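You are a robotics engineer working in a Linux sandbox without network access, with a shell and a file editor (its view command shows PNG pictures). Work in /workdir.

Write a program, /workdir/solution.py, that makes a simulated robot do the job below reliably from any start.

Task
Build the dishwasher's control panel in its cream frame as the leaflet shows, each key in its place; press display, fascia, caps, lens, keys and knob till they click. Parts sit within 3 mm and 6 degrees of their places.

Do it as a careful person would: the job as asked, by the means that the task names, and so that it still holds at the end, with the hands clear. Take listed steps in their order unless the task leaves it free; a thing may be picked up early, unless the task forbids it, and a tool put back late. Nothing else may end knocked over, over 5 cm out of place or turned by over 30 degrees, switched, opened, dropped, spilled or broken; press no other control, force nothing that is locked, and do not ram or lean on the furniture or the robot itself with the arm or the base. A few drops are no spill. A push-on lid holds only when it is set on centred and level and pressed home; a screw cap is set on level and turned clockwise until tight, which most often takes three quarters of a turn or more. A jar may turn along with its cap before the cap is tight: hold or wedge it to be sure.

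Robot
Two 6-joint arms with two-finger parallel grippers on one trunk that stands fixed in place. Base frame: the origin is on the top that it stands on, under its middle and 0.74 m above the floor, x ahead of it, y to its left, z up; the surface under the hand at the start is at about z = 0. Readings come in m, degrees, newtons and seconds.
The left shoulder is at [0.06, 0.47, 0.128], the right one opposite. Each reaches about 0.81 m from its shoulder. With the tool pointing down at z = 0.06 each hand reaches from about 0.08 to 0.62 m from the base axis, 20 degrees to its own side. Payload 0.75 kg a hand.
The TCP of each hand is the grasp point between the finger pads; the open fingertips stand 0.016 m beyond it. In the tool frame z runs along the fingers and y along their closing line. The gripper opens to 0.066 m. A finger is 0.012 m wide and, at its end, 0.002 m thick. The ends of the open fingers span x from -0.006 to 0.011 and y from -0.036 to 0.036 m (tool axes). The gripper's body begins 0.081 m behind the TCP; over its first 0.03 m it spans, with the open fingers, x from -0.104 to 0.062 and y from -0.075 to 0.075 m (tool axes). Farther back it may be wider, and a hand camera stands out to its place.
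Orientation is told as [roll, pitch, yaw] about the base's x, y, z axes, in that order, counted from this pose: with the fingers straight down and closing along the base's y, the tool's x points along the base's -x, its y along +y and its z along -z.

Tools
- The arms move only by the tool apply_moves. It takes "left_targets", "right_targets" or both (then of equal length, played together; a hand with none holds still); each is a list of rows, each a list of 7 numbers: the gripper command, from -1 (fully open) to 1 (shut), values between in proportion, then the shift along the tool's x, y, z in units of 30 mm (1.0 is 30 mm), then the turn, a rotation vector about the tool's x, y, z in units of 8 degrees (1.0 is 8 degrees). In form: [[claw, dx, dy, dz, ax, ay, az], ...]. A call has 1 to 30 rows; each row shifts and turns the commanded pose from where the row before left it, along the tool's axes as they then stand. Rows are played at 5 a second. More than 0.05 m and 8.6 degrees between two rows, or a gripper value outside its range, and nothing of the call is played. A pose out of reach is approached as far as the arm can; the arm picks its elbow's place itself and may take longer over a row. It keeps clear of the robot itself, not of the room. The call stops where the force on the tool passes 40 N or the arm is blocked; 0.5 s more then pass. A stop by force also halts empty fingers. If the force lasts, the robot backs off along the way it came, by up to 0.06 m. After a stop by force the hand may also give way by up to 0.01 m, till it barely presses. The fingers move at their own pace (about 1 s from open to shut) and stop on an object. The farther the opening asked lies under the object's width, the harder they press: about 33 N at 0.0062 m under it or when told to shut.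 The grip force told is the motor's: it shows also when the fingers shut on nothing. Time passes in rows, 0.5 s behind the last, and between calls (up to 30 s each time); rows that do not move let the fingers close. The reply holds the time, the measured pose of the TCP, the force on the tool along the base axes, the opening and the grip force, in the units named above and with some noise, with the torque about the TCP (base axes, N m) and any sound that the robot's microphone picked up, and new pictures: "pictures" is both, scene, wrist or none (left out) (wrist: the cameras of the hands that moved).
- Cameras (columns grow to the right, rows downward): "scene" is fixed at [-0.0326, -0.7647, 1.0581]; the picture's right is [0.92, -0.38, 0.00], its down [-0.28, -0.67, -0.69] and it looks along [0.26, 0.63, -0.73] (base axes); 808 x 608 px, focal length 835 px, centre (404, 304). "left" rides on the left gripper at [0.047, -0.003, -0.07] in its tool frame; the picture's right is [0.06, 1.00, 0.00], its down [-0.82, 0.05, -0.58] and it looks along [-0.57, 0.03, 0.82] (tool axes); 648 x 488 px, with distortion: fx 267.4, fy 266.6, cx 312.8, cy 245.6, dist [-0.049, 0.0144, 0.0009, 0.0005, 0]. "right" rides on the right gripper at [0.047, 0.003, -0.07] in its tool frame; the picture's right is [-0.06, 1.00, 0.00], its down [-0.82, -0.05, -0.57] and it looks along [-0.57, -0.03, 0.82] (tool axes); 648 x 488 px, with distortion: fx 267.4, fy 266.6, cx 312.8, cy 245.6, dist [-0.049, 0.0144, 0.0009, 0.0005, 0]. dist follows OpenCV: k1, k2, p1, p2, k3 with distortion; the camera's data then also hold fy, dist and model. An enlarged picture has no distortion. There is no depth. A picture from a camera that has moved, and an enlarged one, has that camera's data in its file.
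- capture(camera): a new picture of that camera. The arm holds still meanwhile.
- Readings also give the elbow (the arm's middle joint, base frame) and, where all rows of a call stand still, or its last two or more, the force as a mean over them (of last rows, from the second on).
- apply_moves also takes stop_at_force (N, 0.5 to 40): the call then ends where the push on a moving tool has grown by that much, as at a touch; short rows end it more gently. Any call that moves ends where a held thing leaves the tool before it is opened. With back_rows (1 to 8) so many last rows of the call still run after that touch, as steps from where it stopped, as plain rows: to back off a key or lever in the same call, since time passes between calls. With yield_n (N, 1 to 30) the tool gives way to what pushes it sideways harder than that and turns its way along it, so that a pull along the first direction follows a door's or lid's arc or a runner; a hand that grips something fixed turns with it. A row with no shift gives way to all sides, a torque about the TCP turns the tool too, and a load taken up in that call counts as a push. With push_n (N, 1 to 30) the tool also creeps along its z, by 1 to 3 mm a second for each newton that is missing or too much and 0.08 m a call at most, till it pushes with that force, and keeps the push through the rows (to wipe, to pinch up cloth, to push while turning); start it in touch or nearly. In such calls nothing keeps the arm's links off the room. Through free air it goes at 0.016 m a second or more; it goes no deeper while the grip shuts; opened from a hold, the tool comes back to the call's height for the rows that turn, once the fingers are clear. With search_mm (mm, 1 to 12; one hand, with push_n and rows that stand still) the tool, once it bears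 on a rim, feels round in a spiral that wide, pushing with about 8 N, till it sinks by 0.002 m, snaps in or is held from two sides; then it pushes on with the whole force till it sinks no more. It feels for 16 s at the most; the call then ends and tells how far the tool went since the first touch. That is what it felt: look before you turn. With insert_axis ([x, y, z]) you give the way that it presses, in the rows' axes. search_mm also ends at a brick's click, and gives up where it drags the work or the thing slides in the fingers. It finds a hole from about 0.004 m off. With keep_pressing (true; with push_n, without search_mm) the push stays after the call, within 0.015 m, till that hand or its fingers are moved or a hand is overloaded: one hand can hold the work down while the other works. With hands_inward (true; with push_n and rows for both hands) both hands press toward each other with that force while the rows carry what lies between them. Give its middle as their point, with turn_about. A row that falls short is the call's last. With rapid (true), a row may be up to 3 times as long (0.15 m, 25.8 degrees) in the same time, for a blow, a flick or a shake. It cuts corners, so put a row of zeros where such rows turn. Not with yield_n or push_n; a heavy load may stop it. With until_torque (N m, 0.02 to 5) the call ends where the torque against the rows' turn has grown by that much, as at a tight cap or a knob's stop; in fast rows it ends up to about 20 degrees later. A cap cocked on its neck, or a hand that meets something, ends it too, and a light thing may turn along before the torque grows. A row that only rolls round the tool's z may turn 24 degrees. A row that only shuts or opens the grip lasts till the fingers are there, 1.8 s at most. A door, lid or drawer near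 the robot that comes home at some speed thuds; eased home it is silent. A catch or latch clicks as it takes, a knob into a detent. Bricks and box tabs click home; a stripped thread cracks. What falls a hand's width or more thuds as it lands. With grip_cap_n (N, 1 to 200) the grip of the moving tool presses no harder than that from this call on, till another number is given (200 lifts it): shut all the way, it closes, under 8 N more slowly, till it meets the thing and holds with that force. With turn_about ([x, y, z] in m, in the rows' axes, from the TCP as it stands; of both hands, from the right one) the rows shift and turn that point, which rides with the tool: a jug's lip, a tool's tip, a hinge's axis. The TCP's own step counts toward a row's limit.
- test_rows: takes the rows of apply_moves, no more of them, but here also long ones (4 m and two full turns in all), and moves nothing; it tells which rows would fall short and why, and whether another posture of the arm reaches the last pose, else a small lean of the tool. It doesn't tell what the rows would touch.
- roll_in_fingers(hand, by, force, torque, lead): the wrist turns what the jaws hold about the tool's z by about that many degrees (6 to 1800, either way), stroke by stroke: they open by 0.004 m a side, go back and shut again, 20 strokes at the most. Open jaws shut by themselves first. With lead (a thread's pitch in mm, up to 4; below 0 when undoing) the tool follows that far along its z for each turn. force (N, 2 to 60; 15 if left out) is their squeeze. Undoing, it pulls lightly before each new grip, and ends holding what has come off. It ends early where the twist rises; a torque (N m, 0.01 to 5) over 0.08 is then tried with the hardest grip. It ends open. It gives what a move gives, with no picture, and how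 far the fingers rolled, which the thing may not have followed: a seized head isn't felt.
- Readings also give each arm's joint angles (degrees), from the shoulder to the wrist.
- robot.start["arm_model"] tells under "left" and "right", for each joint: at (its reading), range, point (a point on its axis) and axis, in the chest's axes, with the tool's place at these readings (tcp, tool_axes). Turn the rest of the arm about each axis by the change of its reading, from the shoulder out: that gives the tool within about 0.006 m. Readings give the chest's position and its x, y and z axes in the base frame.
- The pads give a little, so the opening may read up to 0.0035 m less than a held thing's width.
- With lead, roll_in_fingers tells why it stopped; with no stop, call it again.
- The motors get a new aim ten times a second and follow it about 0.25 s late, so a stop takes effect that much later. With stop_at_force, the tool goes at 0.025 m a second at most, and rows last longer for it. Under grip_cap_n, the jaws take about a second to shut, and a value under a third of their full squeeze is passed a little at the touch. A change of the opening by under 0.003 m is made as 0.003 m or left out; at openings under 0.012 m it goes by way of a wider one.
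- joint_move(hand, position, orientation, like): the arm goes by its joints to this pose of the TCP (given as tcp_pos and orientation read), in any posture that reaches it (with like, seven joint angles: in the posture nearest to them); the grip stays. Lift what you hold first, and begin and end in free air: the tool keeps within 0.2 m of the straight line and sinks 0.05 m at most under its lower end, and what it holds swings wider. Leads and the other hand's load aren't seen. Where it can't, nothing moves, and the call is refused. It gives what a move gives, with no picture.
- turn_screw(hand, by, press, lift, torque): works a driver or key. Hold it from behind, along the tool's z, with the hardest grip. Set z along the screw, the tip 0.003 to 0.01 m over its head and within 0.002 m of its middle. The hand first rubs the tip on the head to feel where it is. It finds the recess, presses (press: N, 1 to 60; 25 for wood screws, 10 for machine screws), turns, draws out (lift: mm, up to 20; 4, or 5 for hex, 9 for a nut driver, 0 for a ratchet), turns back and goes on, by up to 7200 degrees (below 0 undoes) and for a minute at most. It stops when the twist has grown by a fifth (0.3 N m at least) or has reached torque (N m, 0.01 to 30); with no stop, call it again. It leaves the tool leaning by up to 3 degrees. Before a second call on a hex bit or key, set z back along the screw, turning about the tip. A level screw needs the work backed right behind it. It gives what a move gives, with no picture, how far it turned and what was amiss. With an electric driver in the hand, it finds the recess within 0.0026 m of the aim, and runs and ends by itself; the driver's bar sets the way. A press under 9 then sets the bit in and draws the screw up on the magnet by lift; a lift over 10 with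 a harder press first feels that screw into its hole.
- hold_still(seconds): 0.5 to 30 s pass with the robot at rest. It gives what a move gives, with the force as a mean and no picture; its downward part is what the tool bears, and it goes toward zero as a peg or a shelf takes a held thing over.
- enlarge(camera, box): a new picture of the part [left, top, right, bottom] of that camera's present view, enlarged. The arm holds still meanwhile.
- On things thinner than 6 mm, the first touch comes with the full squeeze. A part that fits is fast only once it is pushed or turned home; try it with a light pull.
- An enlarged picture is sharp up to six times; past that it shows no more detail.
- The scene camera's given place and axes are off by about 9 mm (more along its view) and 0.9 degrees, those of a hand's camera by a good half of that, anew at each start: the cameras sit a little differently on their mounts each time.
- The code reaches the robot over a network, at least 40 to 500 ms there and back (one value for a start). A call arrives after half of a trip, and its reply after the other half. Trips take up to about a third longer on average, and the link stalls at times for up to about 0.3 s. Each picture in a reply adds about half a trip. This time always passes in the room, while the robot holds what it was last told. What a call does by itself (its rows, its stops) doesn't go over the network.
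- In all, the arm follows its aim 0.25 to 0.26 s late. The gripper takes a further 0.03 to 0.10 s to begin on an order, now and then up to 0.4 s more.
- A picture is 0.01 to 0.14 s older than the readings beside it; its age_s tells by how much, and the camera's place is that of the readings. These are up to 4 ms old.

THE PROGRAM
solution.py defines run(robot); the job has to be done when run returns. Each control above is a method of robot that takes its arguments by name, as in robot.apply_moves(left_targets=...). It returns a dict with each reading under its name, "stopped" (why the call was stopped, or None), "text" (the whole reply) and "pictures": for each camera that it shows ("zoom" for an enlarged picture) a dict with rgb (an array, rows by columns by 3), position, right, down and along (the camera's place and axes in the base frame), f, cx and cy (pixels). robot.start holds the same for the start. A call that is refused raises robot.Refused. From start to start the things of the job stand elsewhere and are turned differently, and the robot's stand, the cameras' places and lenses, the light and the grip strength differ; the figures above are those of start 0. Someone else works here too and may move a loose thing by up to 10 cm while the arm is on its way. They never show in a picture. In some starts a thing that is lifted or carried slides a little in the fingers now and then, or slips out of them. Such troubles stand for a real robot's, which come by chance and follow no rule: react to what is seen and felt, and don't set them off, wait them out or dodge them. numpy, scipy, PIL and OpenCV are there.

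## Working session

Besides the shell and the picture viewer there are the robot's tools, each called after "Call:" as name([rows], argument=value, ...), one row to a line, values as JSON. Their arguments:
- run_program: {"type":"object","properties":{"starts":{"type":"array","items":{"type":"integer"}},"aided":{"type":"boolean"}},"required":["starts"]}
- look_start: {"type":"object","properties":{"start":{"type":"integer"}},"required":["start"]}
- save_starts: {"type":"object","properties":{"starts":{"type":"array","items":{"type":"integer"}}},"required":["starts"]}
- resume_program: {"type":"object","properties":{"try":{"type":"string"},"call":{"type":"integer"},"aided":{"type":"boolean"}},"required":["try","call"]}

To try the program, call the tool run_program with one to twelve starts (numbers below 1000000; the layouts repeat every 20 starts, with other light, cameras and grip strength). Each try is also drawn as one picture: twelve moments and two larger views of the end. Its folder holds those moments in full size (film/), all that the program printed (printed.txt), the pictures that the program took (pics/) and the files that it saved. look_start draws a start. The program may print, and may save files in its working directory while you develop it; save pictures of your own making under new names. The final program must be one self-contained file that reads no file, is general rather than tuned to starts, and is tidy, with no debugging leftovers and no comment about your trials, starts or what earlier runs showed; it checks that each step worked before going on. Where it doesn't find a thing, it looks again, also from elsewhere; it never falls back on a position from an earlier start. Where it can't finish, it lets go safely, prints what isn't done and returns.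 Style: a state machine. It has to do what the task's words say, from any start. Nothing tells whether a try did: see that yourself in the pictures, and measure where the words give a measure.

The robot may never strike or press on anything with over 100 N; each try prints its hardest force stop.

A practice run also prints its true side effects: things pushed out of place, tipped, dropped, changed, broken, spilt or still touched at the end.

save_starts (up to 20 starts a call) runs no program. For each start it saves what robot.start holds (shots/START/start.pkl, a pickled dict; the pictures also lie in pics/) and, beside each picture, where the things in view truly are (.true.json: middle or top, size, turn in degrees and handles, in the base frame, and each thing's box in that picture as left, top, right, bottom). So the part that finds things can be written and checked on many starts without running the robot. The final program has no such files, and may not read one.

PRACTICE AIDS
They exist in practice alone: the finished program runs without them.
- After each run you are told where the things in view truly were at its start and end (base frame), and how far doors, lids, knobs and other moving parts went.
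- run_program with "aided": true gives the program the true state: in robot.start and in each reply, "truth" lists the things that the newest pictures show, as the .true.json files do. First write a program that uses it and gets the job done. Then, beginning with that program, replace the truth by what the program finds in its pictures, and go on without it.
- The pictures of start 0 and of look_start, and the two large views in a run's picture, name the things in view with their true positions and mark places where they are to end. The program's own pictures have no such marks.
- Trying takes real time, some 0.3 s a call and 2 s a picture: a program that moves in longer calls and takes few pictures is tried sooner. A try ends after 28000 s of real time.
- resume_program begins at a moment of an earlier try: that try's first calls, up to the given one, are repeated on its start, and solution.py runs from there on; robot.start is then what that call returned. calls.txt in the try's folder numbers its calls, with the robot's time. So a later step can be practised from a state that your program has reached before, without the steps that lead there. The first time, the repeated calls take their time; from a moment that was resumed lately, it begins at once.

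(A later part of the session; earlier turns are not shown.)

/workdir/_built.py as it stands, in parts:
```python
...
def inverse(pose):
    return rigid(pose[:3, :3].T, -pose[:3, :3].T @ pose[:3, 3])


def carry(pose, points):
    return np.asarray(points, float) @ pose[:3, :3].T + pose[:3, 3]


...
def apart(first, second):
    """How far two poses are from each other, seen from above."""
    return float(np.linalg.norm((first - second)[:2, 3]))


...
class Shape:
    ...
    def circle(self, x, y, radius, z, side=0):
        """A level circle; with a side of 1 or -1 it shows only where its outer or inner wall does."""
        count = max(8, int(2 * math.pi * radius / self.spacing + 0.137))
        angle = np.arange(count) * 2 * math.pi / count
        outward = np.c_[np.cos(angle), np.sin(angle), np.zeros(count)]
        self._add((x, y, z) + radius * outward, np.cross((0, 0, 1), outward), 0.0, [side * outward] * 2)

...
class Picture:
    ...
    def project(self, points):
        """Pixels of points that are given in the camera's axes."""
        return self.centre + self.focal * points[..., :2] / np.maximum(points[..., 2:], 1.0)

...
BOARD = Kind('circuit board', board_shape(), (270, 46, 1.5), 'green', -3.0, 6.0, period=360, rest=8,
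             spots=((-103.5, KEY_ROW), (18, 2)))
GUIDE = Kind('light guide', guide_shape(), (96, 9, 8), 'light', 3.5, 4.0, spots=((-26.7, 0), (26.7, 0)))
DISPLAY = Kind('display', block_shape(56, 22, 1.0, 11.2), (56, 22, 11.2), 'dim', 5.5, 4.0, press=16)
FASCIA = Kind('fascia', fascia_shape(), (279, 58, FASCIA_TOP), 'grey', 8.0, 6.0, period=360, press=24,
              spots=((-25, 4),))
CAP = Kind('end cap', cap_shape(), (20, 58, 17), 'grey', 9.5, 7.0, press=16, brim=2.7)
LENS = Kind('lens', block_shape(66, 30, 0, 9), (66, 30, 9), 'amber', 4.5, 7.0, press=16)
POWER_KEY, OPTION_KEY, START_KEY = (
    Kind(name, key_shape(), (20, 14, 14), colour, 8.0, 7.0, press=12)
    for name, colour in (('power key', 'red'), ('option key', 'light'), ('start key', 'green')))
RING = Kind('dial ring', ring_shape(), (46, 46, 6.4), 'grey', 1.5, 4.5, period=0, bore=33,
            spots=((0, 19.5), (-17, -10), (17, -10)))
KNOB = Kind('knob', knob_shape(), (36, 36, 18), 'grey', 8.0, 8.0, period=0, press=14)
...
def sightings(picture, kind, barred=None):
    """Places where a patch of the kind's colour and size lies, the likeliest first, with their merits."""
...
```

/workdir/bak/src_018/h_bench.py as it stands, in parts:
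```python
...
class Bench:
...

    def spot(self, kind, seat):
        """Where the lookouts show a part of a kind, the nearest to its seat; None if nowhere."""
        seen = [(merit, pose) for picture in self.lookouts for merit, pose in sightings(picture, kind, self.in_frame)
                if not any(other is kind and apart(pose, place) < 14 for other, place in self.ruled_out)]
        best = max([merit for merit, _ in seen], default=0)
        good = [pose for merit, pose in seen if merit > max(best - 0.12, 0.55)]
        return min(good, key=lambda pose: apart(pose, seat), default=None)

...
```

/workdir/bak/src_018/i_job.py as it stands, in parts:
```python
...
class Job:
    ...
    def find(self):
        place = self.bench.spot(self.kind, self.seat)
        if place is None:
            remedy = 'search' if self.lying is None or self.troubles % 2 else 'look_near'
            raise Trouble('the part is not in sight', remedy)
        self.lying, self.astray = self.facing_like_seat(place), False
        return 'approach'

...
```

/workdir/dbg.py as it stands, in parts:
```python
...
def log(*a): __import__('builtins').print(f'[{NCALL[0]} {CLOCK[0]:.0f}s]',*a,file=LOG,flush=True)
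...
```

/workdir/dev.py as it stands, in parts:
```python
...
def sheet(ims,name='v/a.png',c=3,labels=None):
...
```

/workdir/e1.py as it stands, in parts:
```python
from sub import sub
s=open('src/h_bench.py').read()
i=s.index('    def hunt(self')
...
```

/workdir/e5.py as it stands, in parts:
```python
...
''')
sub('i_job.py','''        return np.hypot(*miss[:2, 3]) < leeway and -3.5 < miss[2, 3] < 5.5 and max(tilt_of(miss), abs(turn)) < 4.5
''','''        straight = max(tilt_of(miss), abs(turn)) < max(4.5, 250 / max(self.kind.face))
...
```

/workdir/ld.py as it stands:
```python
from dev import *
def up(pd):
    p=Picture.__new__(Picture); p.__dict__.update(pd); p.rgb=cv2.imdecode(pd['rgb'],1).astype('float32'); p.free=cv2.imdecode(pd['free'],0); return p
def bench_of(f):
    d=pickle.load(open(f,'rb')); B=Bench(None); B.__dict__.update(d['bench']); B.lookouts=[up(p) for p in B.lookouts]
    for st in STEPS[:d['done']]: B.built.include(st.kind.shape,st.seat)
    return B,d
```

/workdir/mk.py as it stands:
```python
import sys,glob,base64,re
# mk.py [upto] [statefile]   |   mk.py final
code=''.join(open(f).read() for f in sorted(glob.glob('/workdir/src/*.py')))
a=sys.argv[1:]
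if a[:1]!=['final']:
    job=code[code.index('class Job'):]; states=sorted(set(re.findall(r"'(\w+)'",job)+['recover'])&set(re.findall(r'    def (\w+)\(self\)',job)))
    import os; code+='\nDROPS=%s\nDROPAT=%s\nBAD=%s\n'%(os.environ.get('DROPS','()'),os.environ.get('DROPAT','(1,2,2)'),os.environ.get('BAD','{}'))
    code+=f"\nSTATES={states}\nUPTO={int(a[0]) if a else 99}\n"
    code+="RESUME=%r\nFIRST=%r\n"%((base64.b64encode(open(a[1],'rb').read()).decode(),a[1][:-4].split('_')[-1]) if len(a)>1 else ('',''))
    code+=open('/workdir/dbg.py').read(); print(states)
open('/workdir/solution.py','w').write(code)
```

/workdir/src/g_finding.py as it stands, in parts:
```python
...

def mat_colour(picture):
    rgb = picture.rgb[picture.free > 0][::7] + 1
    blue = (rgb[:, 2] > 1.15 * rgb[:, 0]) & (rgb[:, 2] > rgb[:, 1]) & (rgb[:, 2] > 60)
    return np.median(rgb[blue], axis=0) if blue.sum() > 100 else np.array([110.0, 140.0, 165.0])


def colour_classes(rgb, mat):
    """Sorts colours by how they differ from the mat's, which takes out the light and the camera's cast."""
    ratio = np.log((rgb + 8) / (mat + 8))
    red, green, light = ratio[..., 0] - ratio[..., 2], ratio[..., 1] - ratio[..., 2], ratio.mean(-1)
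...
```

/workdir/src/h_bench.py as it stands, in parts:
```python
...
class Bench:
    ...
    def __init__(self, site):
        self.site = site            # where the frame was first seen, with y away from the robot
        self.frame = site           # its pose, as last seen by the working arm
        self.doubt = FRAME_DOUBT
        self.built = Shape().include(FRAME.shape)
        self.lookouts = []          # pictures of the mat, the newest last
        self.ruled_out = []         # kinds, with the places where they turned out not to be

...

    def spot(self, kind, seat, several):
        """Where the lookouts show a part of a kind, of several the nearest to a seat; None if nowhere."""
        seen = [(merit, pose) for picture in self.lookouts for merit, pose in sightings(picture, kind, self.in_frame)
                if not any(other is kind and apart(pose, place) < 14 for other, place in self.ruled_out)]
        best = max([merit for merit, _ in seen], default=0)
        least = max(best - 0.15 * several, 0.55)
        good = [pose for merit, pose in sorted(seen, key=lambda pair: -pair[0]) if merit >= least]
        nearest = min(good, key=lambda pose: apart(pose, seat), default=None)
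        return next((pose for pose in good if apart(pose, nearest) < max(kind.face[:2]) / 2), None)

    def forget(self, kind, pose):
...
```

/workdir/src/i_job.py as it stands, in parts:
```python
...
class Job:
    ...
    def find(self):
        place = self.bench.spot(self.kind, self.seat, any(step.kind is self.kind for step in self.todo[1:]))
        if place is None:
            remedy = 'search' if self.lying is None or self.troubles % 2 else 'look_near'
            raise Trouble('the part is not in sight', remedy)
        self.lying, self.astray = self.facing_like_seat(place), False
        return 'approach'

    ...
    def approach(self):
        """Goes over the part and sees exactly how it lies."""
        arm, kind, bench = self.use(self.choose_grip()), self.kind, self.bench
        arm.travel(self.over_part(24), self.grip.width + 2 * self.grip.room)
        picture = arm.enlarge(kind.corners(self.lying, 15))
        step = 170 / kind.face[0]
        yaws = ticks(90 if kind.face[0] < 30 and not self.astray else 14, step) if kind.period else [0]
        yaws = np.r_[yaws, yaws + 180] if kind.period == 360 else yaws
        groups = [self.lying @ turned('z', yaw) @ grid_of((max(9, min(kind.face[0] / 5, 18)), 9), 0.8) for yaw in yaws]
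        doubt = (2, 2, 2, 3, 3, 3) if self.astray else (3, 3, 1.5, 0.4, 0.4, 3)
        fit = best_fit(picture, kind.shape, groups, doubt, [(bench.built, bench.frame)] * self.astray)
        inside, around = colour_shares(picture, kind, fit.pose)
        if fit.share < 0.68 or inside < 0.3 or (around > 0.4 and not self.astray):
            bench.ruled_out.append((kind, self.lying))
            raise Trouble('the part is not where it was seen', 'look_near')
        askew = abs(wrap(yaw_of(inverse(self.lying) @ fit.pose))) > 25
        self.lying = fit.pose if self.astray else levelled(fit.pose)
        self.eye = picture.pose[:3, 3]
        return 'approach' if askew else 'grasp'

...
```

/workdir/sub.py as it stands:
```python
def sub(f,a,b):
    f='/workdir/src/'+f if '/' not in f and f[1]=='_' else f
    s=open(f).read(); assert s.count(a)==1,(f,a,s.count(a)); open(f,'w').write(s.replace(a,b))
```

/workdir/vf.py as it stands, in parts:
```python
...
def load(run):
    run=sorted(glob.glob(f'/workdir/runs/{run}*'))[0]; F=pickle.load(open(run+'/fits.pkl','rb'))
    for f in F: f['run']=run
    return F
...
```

View /workdir/v/a.png

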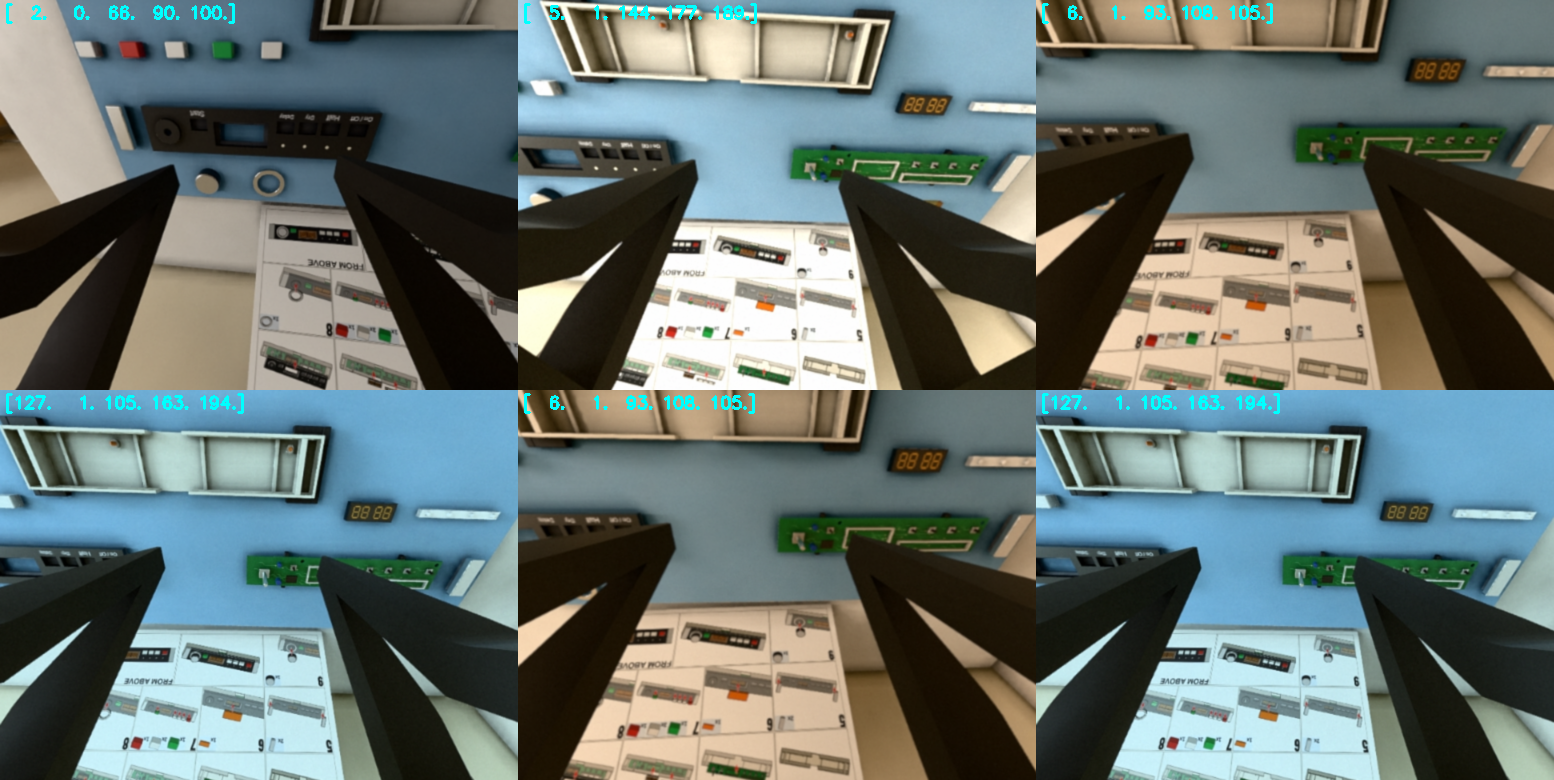

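```bash
cd /workdir && cat > t28.py <<'EOF'
from ld import *
import _built as S
def new(picture):
    rgb = picture.rgb[picture.free > 0][::7]
    rgb = rgb[(rgb[:, 2] > 50) & (rgb[:, 2] > 0.85 * rgb[:, 1])]
    if len(rgb) < 100: return np.array([110.0, 140.0, 165.0])
    blueness = np.log((rgb[:, 2] + 8) / (rgb[:, 0] + 8))
    return np.median(rgb[blueness > np.percentile(blueness, 92) - 0.1], axis=0)
old=S.mat_colour
kinds=[BOARD,GUIDE,DISPLAY,FASCIA,CAP,LENS,POWER_KEY,OPTION_KEY,START_KEY,RING,KNOB]
W={BOARD:[(-220,130)],GUIDE:[(-345,45)],DISPLAY:[(-235,45)],FASCIA:[(220,130)],CAP:[(395,130),(-395,130)],LENS:[(-300,203)],RING:[(200,207)],KNOB:[(290,207)]}
for k in POWER_KEY,OPTION_KEY,START_KEY: W[k]=[(u,45) for u in (205,255,305,355,405)]
def test(B):
    out=[]
    for kind in kinds:
        seen=[(m,carry(inverse(B.frame),p[:3,3])) for pic in B.lookouts for m,p in sightings(pic,kind,B.in_frame)]
        best={}; false=0
        for m,p in seen:
            d=[np.hypot(*(p[:2]-w)) for w in W[kind]]
            if min(d)<15: best[np.argmin(d)]=max(best.get(np.argmin(d),0),m)
            else: false=max(false,m)
        n={CAP:2,OPTION_KEY:3}.get(kind,1); v=(sorted(best.values())[::-1]+[0]*3)[n-1]
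        out.append('%2d/%2d'%(min(99,v*100),false*100))
    return ' '.join(out)
if __name__=='__main__':
  print(' '*18,' '.join(k.name[:5].ljust(5) for k in kinds))
  for r in sorted(glob.glob('runs/02*_start*')):
    fs=sorted(glob.glob(r+'/s*_find.pkl'))
    if not fs: continue
    B,d=bench_of(fs[0])
    for nm,f in ('old',old),('new',new):
        S.mat_colour=f; print(r[5:].ljust(14),nm,test(B),flush=True)
EOF
time python3 t28.py
```

```text
                   circu light displ fasci end c lens  power optio start dial  knob 
020_start16    old 73/43 97/45 98/78 88/51 98/79 96/54 98/ 0 85/82 98/81 96/40 99/57
020_start16    new 73/43 97/45 97/78 88/51 98/77 96/54 98/ 0 88/83 98/81 96/40 99/56
020_start17    old 68/47 96/45 93/71 83/49 97/71 94/49 97/41 87/80 98/83 98/39 97/57
020_start17    new 68/47 96/45 93/72 83/49 97/71 94/49 97/41 87/80 98/83 98/39 97/57
020_start18    old 77/44 99/48 97/74 88/51 94/70 96/53 97/ 0 92/78 99/82 99/38 98/53
020_start18    new 77/44 99/48 97/74 88/51 94/70 96/53 97/ 0 92/78 99/82 99/38 98/53
020_start19    old 71/53 93/45 94/75 82/49 96/79 96/49 99/50 88/81 99/82 97/ 0 97/55
020_start19    new 71/53 93/45 94/75 82/49 96/79 96/49 99/50 87/81 99/82 97/ 0 97/57
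021_start20    old 69/40 94/45 98/73 79/51 96/71 96/53 98/ 0 86/80 98/84 98/36 98/54
021_start20    new 68/40 94/45 98/73 79/51 96/71 96/53 98/ 0 86/81 98/82 98/36 98/54
021_start21    old 69/41 98/52 96/71 87/52 92/70 93/52 94/ 0 87/84 97/81 97/39 98/55
021_start21    new 69/41 98/52 96/71 87/52 92/71 93/52 94/ 0 87/84 98/81 97/39 98/55
021_start22    old 77/43 99/63 93/75 87/50 96/73 96/48 97/ 0 86/78 97/82 98/38 97/59
021_start22    new 77/43 99/63 93/75 87/50 96/73 96/48 97/ 0 85/78 97/82 98/38 97/59
Still running in the background as job /tmp/bash_jobs.1000/53d6a002e5cb (pid 7261).
```

```bash
cd /workdir && cat > e2.py <<'EOF'
from sub import sub
sub('g_finding.py','''def mat_colour(picture):
    rgb = picture.rgb[picture.free > 0][::7] + 1
    blue = (rgb[:, 2] > 1.15 * rgb[:, 0]) & (rgb[:, 2] > rgb[:, 1]) & (rgb[:, 2] > 60)
    return np.median(rgb[blue], axis=0) if blue.sum() > 100 else np.array([110.0, 140.0, 165.0])
''','''def mat_colour(picture):
    """The mat is the bluest large surface, whatever the light; glaring parts of it do not count."""
    rgb = picture.rgb[picture.free > 0][::7]
    rgb = rgb[(rgb[:, 2] > np.maximum(0.85 * rgb[:, 1], 50)) & (rgb[:, 2] < 250)]
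    if len(rgb) < 100:
        return np.array([110.0, 140.0, 165.0])
    blueness = np.log((rgb[:, 2] + 8) / (rgb[:, 0] + 8))
    return np.median(rgb[blueness > np.percentile(blueness, 92) - 0.1], axis=0)
''')
sub('h_bench.py','''    def spot(self, kind, seat, several):
        """Where the lookouts show a part of a kind, of several the nearest to a seat; None if nowhere."""
        seen = [(merit, pose) for picture in self.lookouts for merit, pose in sightings(picture, kind, self.in_frame)
                if not any(other is kind and apart(pose, place) < 14 for other, place in self.ruled_out)]
        best = max([merit for merit, _ in seen], default=0)
        least = max(best - 0.15 * several, 0.55)
        good = [pose for merit, pose in sorted(seen, key=lambda pair: -pair[0]) if merit >= least]
        nearest = min(good, key=lambda pose: apart(pose, seat), default=None)
        return next((pose for pose in good if apart(pose, nearest) < max(kind.face[:2]) / 2), None)
''','''    def spot(self, kind, seat):
        """Where the lookouts show a part of a kind, of several the nearest to a seat; None if nowhere."""
        seen = [(merit - apart(pose, seat) / 3000, pose)
                for picture in self.lookouts for merit, pose in sightings(picture, kind, self.in_frame)
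                if merit > 0.55 and all(apart(pose, place) > 14 for place in self.ruled_out)]
        return max(seen, key=lambda pair: pair[0])[1] if seen else None
''')
sub('h_bench.py',"# kinds, with the places where they turned out not to be","# places where the wanted part turned out not to be")
sub('i_job.py',"self.bench.spot(self.kind, self.seat, any(step.kind is self.kind for step in self.todo[1:]))","self.bench.spot(self.kind, self.seat)")
sub('i_job.py',"bench.ruled_out.append((kind, self.lying))","bench.ruled_out.append(self.lying)")
EOF
python3 e2.py; sleep 400; cat /tmp/bash_jobs.1000/53d6a002e5cb/stdout | tail -11
```

```text
021_start22    new 77/43 99/63 93/75 87/50 96/73 96/48 97/ 0 85/78 97/82 98/38 97/59
021_start24    old 76/51 95/46 99/73 87/59 89/71 97/52 98/ 0 83/81 97/82 97/36 98/56
021_start24    new 76/51 95/46 99/73 87/59 89/71 97/52 98/ 0 83/81 97/82 97/36 99/56
021_start25    old 75/43 99/46 97/75 87/51 96/76 95/50 97/35 86/79 99/82 99/39 98/55
021_start25    new 75/43 99/46 97/75 87/51 96/76 95/50 97/35 86/79 99/82 99/39 98/56
021_start26    old 69/43 96/52 96/76 80/51 95/79 96/49 99/79 92/79 99/82 98/36 98/61
021_start26    new 69/43 96/52 96/76 80/51 95/79 96/49 99/79 92/79 99/82 98/36 98/61
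021_start27    old 67/43 97/45 95/75 79/48 97/73 94/51 97/65 84/80 99/78 99/40 99/56
021_start27    new 67/43 96/44 95/75 80/49 97/73 94/50 97/65 83/80 99/80 98/41 99/56
021_start28    old 66/40 95/45 96/73 78/50 96/70 96/55 96/35 86/82 98/82 96/38 98/56
021_start28    new 66/40 95/45 96/72 78/50 96/71 96/55 96/35 86/81 98/82 96/39 98/55
```

```bash
cd /workdir && cat > t29.py <<'EOF'
from ld import *
ims=[]
for r in sorted(glob.glob('runs/021_start2[0-8]')):
    for f in sorted(glob.glob(r+'/s*_find.pkl')):
        if pickle.load(open(f,'rb'))['done']==8:
            B,d=bench_of(f)
            L=sorted([(round(m,2),i,np.round(carry(inverse(B.frame),p[:3,3])[:2]).astype(int).tolist(),p) for i,pic in enumerate(B.lookouts) for m,p in sightings(pic,OPTION_KEY,B.in_frame) if m>0.6],key=lambda q:-q[0])
            print(r[5:],[q[:3] for q in L])
            for m,i,uv,p in L:
                if abs(uv[1]-45)>20 and len(ims)<12:
                    pic=B.lookouts[i]; px=pic.project(carry(inverse(pic.pose),p[:3,3]+(0,0,14))).astype(int)
                    im=cv2.copyMakeBorder(pic.rgb.astype('uint8')[:,:,::-1],50,50,50,50,0)[px[1]:px[1]+100,px[0]:px[0]+100]; im=cv2.resize(im,None,fx=3,fy=3); cv2.circle(im,(150,150),3,(0,0,255),-1); ims.append(im); break
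            break
sheet(ims,c=4)
EOF
python3 t29.py
```

```text
021_start20 [(0.98, 0, [304, 47]), (0.98, 1, [304, 46]), (0.97, 3, [307, 45]), (0.87, 3, [403, 44]), (0.64, 1, [398, 46]), (0.61, 3, [209, 41])]
021_start21 [(0.99, 1, [205, 46]), (0.98, 0, [303, 47]), (0.98, 1, [305, 47]), (0.98, 3, [206, 44]), (0.97, 0, [203, 46]), (0.97, 3, [304, 45]), (0.9, 4, [204, 47]), (0.88, 3, [402, 46])]
021_start22 [(1.0, 3, [207, 44]), (0.98, 10, [408, 44]), (0.97, 0, [205, 44]), (0.97, 0, [305, 43]), (0.97, 3, [307, 45]), (0.95, 9, [206, 44]), (0.95, 11, [405, 44]), (0.92, 4, [204, 45]), (0.86, 3, [403, 42]), (0.86, 10, [206, 45]), (0.79, 2, [398, 107]), (0.79, 2, [398, 133]), (0.74, 11, [287, 201]), (0.66, 10, [222, 46]), (0.65, 1, [300, 202]), (0.64, 1, [205, 49])]
021_start24 [(0.99, 1, [304, 46]), (0.99, 3, [207, 45]), (0.98, 0, [205, 44]), (0.97, 0, [305, 44]), (0.97, 3, [307, 45]), (0.92, 1, [204, 46]), (0.92, 4, [204, 44]), (0.85, 3, [405, 45])]
021_start25 [(1.0, 1, [304, 44]), (0.99, 0, [303, 44]), (0.99, 0, [203, 43]), (0.99, 1, [204, 45]), (0.99, 3, [206, 43]), (0.99, 3, [304, 44]), (0.91, 4, [204, 45]), (0.86, 3, [404, 44]), (0.79, 6, [-397, 150]), (0.78, 6, [-398, 112]), (0.69, 0, [403, 44]), (0.69, 1, [404, 45]), (0.6, 6, [-396, 128])]
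021_start26 [(0.99, 3, [205, 45]), (0.98, 0, [302, 46]), (0.98, 0, [202, 45]), (0.98, 1, [204, 47]), (0.97, 3, [305, 45]), (0.96, 1, [302, 45]), (0.92, 3, [403, 45]), (0.77, 4, [197, 42])]
021_start27 [(1.0, 0, [204, 46]), (1.0, 1, [206, 46]), (1.0, 3, [306, 46]), (0.99, 0, [304, 45]), (0.99, 1, [306, 47]), (0.98, 3, [206, 45]), (0.93, 4, [204, 43]), (0.84, 3, [404, 47])]
021_start28 [(1.0, 1, [305, 45]), (0.99, 8, [407, 46]), (0.98, 1, [205, 44]), (0.98, 3, [207, 44]), (0.98, 3, [305, 44]), (0.97, 0, [307, 43]), (0.94, 0, [207, 44]), (0.88, 8, [309, 46]), (0.87, 3, [403, 43]), (0.86, 8, [204, 45]), (0.79, 2, [397, 108]), (0.75, 2, [401, 147]), (0.7, 3, [400, 149]), (0.67, 1, [396, 111]), (0.66, 8, [220, 46]), (0.6, 2, [398, 132])]
```

View /workdir/v/a.png

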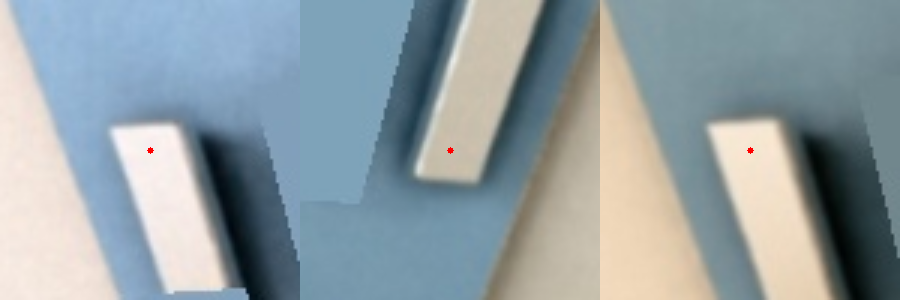

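```bash
cd /workdir && python3 mk.py 14 >/dev/null && (time python3 mock.py 012 0 2>&1 | tail -8) && (time python3 mock.py 1 0.08 3 2>&1 | tail -12); python3 t24.py 021_start26/hunt0357; cp -r src bak/src_022
```

```text
The panel is built.
layout 0 clock 797 calls 513
The panel is built.
layout 1 clock 729 calls 482
The panel is built.
layout 2 clock 681 calls 462
    t0=_time.process_time(); r=_hunt(B,pictures,kind,around,holes); J=JOB[0]
                               ~~~~~^^^^^^^^^^^^^^^^^^^^^^^^^^^^^^
  File "/workdir/solution.py", line 1206, in hunt
    for start in likely_poses(pictures, kind.shape, groups, 0.005, allowed)[:10]]
                 ~~~~~~~~~~~~^^^^^^^^^^^^^^^^^^^^^^^^^^^^^^^^^^^^^^^^^^^^^^
  File "/workdir/mock.py", line 24, in lp
    gs=[g[len(g)//2:len(g)//2+1] for g in groups]; bp(p,sh,gs[:2],*a,**k); J=G['J']
                                                   ~~^^^^^^^^^^^^^^^^^^^^
  File "/workdir/solution.py", line 366, in likely_poses
    found.append((merits.max(), poses[merits.argmax()].copy()))
                                ~~~~~^^^^^^^^^^^^^^^^^
IndexError: index 2 is out of bounds for axis 0 with size 1
021_start26/hunt0357 from truth 92 0.90 0.87 [-0.74  0.05 -0.75 -2.48  0.86  0.54] [np.float64(1.0), np.float64(0.0)]
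    81 0.99 0.95 [-0.68  0.1  -0.85 -2.29  0.14 -0.3 ] [np.float64(1.0), np.float64(0.0)]
    92 0.90 0.87 [-0.76  0.05 -0.76 -2.46  0.96  0.64] [np.float64(1.0), np.float64(0.0)]
    92 0.90 0.87 [-0.72  0.06 -0.74 -2.42  0.66  0.15] [np.float64(1.0), np.float64(0.0)]
real	0m32.013s
user	0m31.071s
sys	0m1.908s

real	0m3.797s
user	0m3.763s
sys	0m0.317s
```

```bash
cd /workdir && sed -n 1,60p mock.py | cut -c1-260
```

```text
# kinematic stand-in for smoke tests: runs solution.py (dev or final build) with stubbed perception
import sys,os,pickle,random,importlib.util,numpy as np,json,traceback
def main(n,chaos,seed=0):
    os.makedirs('/tmp/mock',exist_ok=True); os.chdir('/tmp/mock'); random.seed(seed)
    sp=importlib.util.spec_from_file_location('solution','/workdir/solution.py'); S=importlib.util.module_from_spec(sp); sys.modules['solution']=S; sp.loader.exec_module(S)
    st=pickle.load(open(f'/workdir/shots/{n}/start.pkl','rb')); y0=[85,35,-15][n]
    site=S.planar(278,y0,22,-90); G={}
    place={'circuit board':[(-220,130)],'fascia':[(220,130)],'display':[(-235,45)],'light guide':[(-345,45)],'lens':[(-300,203)],'end cap':[(-395,130),(395,130)],'option key':[(205,45),(305,45),(405,45)],'start key':[(255,45)],'power key':[(355,45)],'dial ring
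    ji=S.Job.__init__
    def init(J,r): ji(J,r); G['J']=J
    S.Job.__init__=init
    S.Job.find_frame=lambda J:site
    def add(c,p): c.views.append(0); c.tips=1; c.pins=1; return True
    S.Calibration.add=add
    def sight(p,k,*a,**kw):
        J=G['J']; i=sum(s.kind is k for s in S.STEPS[:14-len(J.todo)]); return [(0.9,site@S.shifted(*uv,k.rest)) for uv in place[k.name][i:]]
    S.sightings=sight
    fi=S.Fit.__init__
    def fit(s,pictures,shape,guess,doubt,reaches=(3,),blockers=(),start=None):
        fi(s,pictures,shape,guess,doubt,reaches[-1:],blockers,start); s.pose=guess; s.change=np.zeros(6); s.strain=0; s.count=300; s.share=s.merit=0.3 if random.random()<chaos else 0.95
    S.Fit.__init__=fit
    bp=S.likely_poses
    def lp(p,sh,groups,*a,**k):
        gs=[g[len(g)//2:len(g)//2+1] for g in groups]; bp(p,sh,gs[:2],*a,**k); J=G['J']
        ref=J.lying if J.held is None else J.arm.pose@J.held
        if sh is J.bench.built: ref=J.bench.frame
        return sorted([g[0] for g in gs],key=lambda g:np.abs(g-ref)[:3,:3].sum())
    S.likely_poses=lp
    cs=S.colour_shares; S.colour_shares=lambda *a:(cs(*a),(0.9,0.1))[1]
    fp=S.Bench.free_places; S.Bench.free_places=lambda B,k,w:(fp(B,k,w),[w])[1]
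    if hasattr(S,'mock_patch'): pass
    exec(open('/workdir/mockx.py').read(),{'S':S,'G':G,'site':site,'np':np,'random':random,'chaos':chaos})
    class R:
        start=st
        class Refused(Exception): pass
        cmd={}; op={'left':66,'right':66}; clock=0; has=False; calls=0
        def apply_moves(r,**k):
            J=G['J']; side='left' if 'left_targets' in k else 'right'; a=J.arms[side=='right']; rows=k[side+'_targets']; r.calls+=1
            assert 1<=len(rows)<=30; json.dumps(k); c=r.cmd.setdefault(side,a.told.copy()); text='';stopped=None
            for row in rows:
                t=np.array(row[1:])*S.ROW_UNITS; assert np.linalg.norm(t[:3])<=50 and np.linalg.norm(t[3:])<=8.6 and abs(row[0])<=1; c=c@S.pose_of(t)
            r.cmd[side]=c; r.clock+=0.2*len(rows)+0.8; f=sys._getframe(); names=[]
            while f: names.append(f.f_code.co_name); f=f.f_back
            told=c
            if 'push' in names or 'rub' in names: told=a.told
            if 'press' in names and 'push' in names and random.random()>0.4: text='heard: snap'
            if 'grasp' in names and 'grip' in names and rows[-1][0]>0.9: r.has=random.random()>chaos
            if rows[-1][0]<0.9: r.has=False
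            if r.has and 'grip' not in names and random.random()<chaos/2: r.has=False; stopped='stopped in row 1: the held thing left the tool; x'
            op=J.grip.width-1 if r.has else 33*(1-rows[-1][0])
            q=a.chain.solve(told,a.angles if np.linalg.norm((told-a.told)[:3,3])<30 else a.angles_for(told@S.TIPS) if a.angles_for(told@S.TIPS) is not None else a.angles)
            q=a.angles if q is None else q; q7=np.zeros(7); q7[S.JOINTS]=q
            e=S.Rotation.from_matrix((told@S.inverse(S.DOWN))[:3,:3]).as_euler('xyz',degrees=True)
            return {side+'_tcp_pos':told[:3,3]/1000,side+'_orientation':e,side+'_joint angles':q7,side+'_opening':op/1000,side+'_force':[0,0,0],side+'_gripper_force':0,'text':text,'stopped':stopped,'clock':r.clock,'pictures':{}}
        def capture(r,camera): r.calls+=1; return {'text':'','stopped':None,'pictures':{camera:st['pictures'][camera]}}
        def enlarge(r,camera,box):
            json.dumps(box); assert 0<=box[0]<box[2]<=648 and 0<=box[1]<box[3]<=488,box
            r.calls+=1; return {'text':'','stopped':None,'pictures':{'zoom':st['pictures'][camera]}}
    r=R(); S.run(r); print('layout',n,'clock',round(r.clock),'calls',r.calls)
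if __name__=='__main__':
```

```bash
cd /workdir && sed -i 's/bp(p,sh,gs\[:2\],\*a,\*\*k)/bp(p,sh,gs[:2],*a[:1])/' mock.py && for s in 3 4 5; do timeout 250 python3 mock.py 1 0.08 $s 2>&1 | tail -7; done
```

```text
fascia: stopped in row 1: the held thing left the tool
fascia: stopped in row 1: the held thing left the tool
On/Off key: the fingers did not get hold of it
Delay key: stopped in row 1: the held thing left the tool
Start key: the fingers did not get hold of it
The panel is built.
layout 1 clock 839 calls 542
right end cap: the fingers did not get hold of it
right end cap: stopped in row 1: the held thing left the tool
right end cap: it may have slid in the fingers
lens: stopped in row 1: the held thing left the tool
Start key: it may have slid in the fingers
The panel is built.
layout 1 clock 793 calls 538
fascia: it may have slid in the fingers
right end cap: stopped in row 1: the held thing left the tool
On/Off key: stopped in row 1: the held thing left the tool
Delay key: stopped in row 1: the held thing left the tool
Delay key: it may have slid in the fingers
The panel is built.
layout 1 clock 845 calls 549
```

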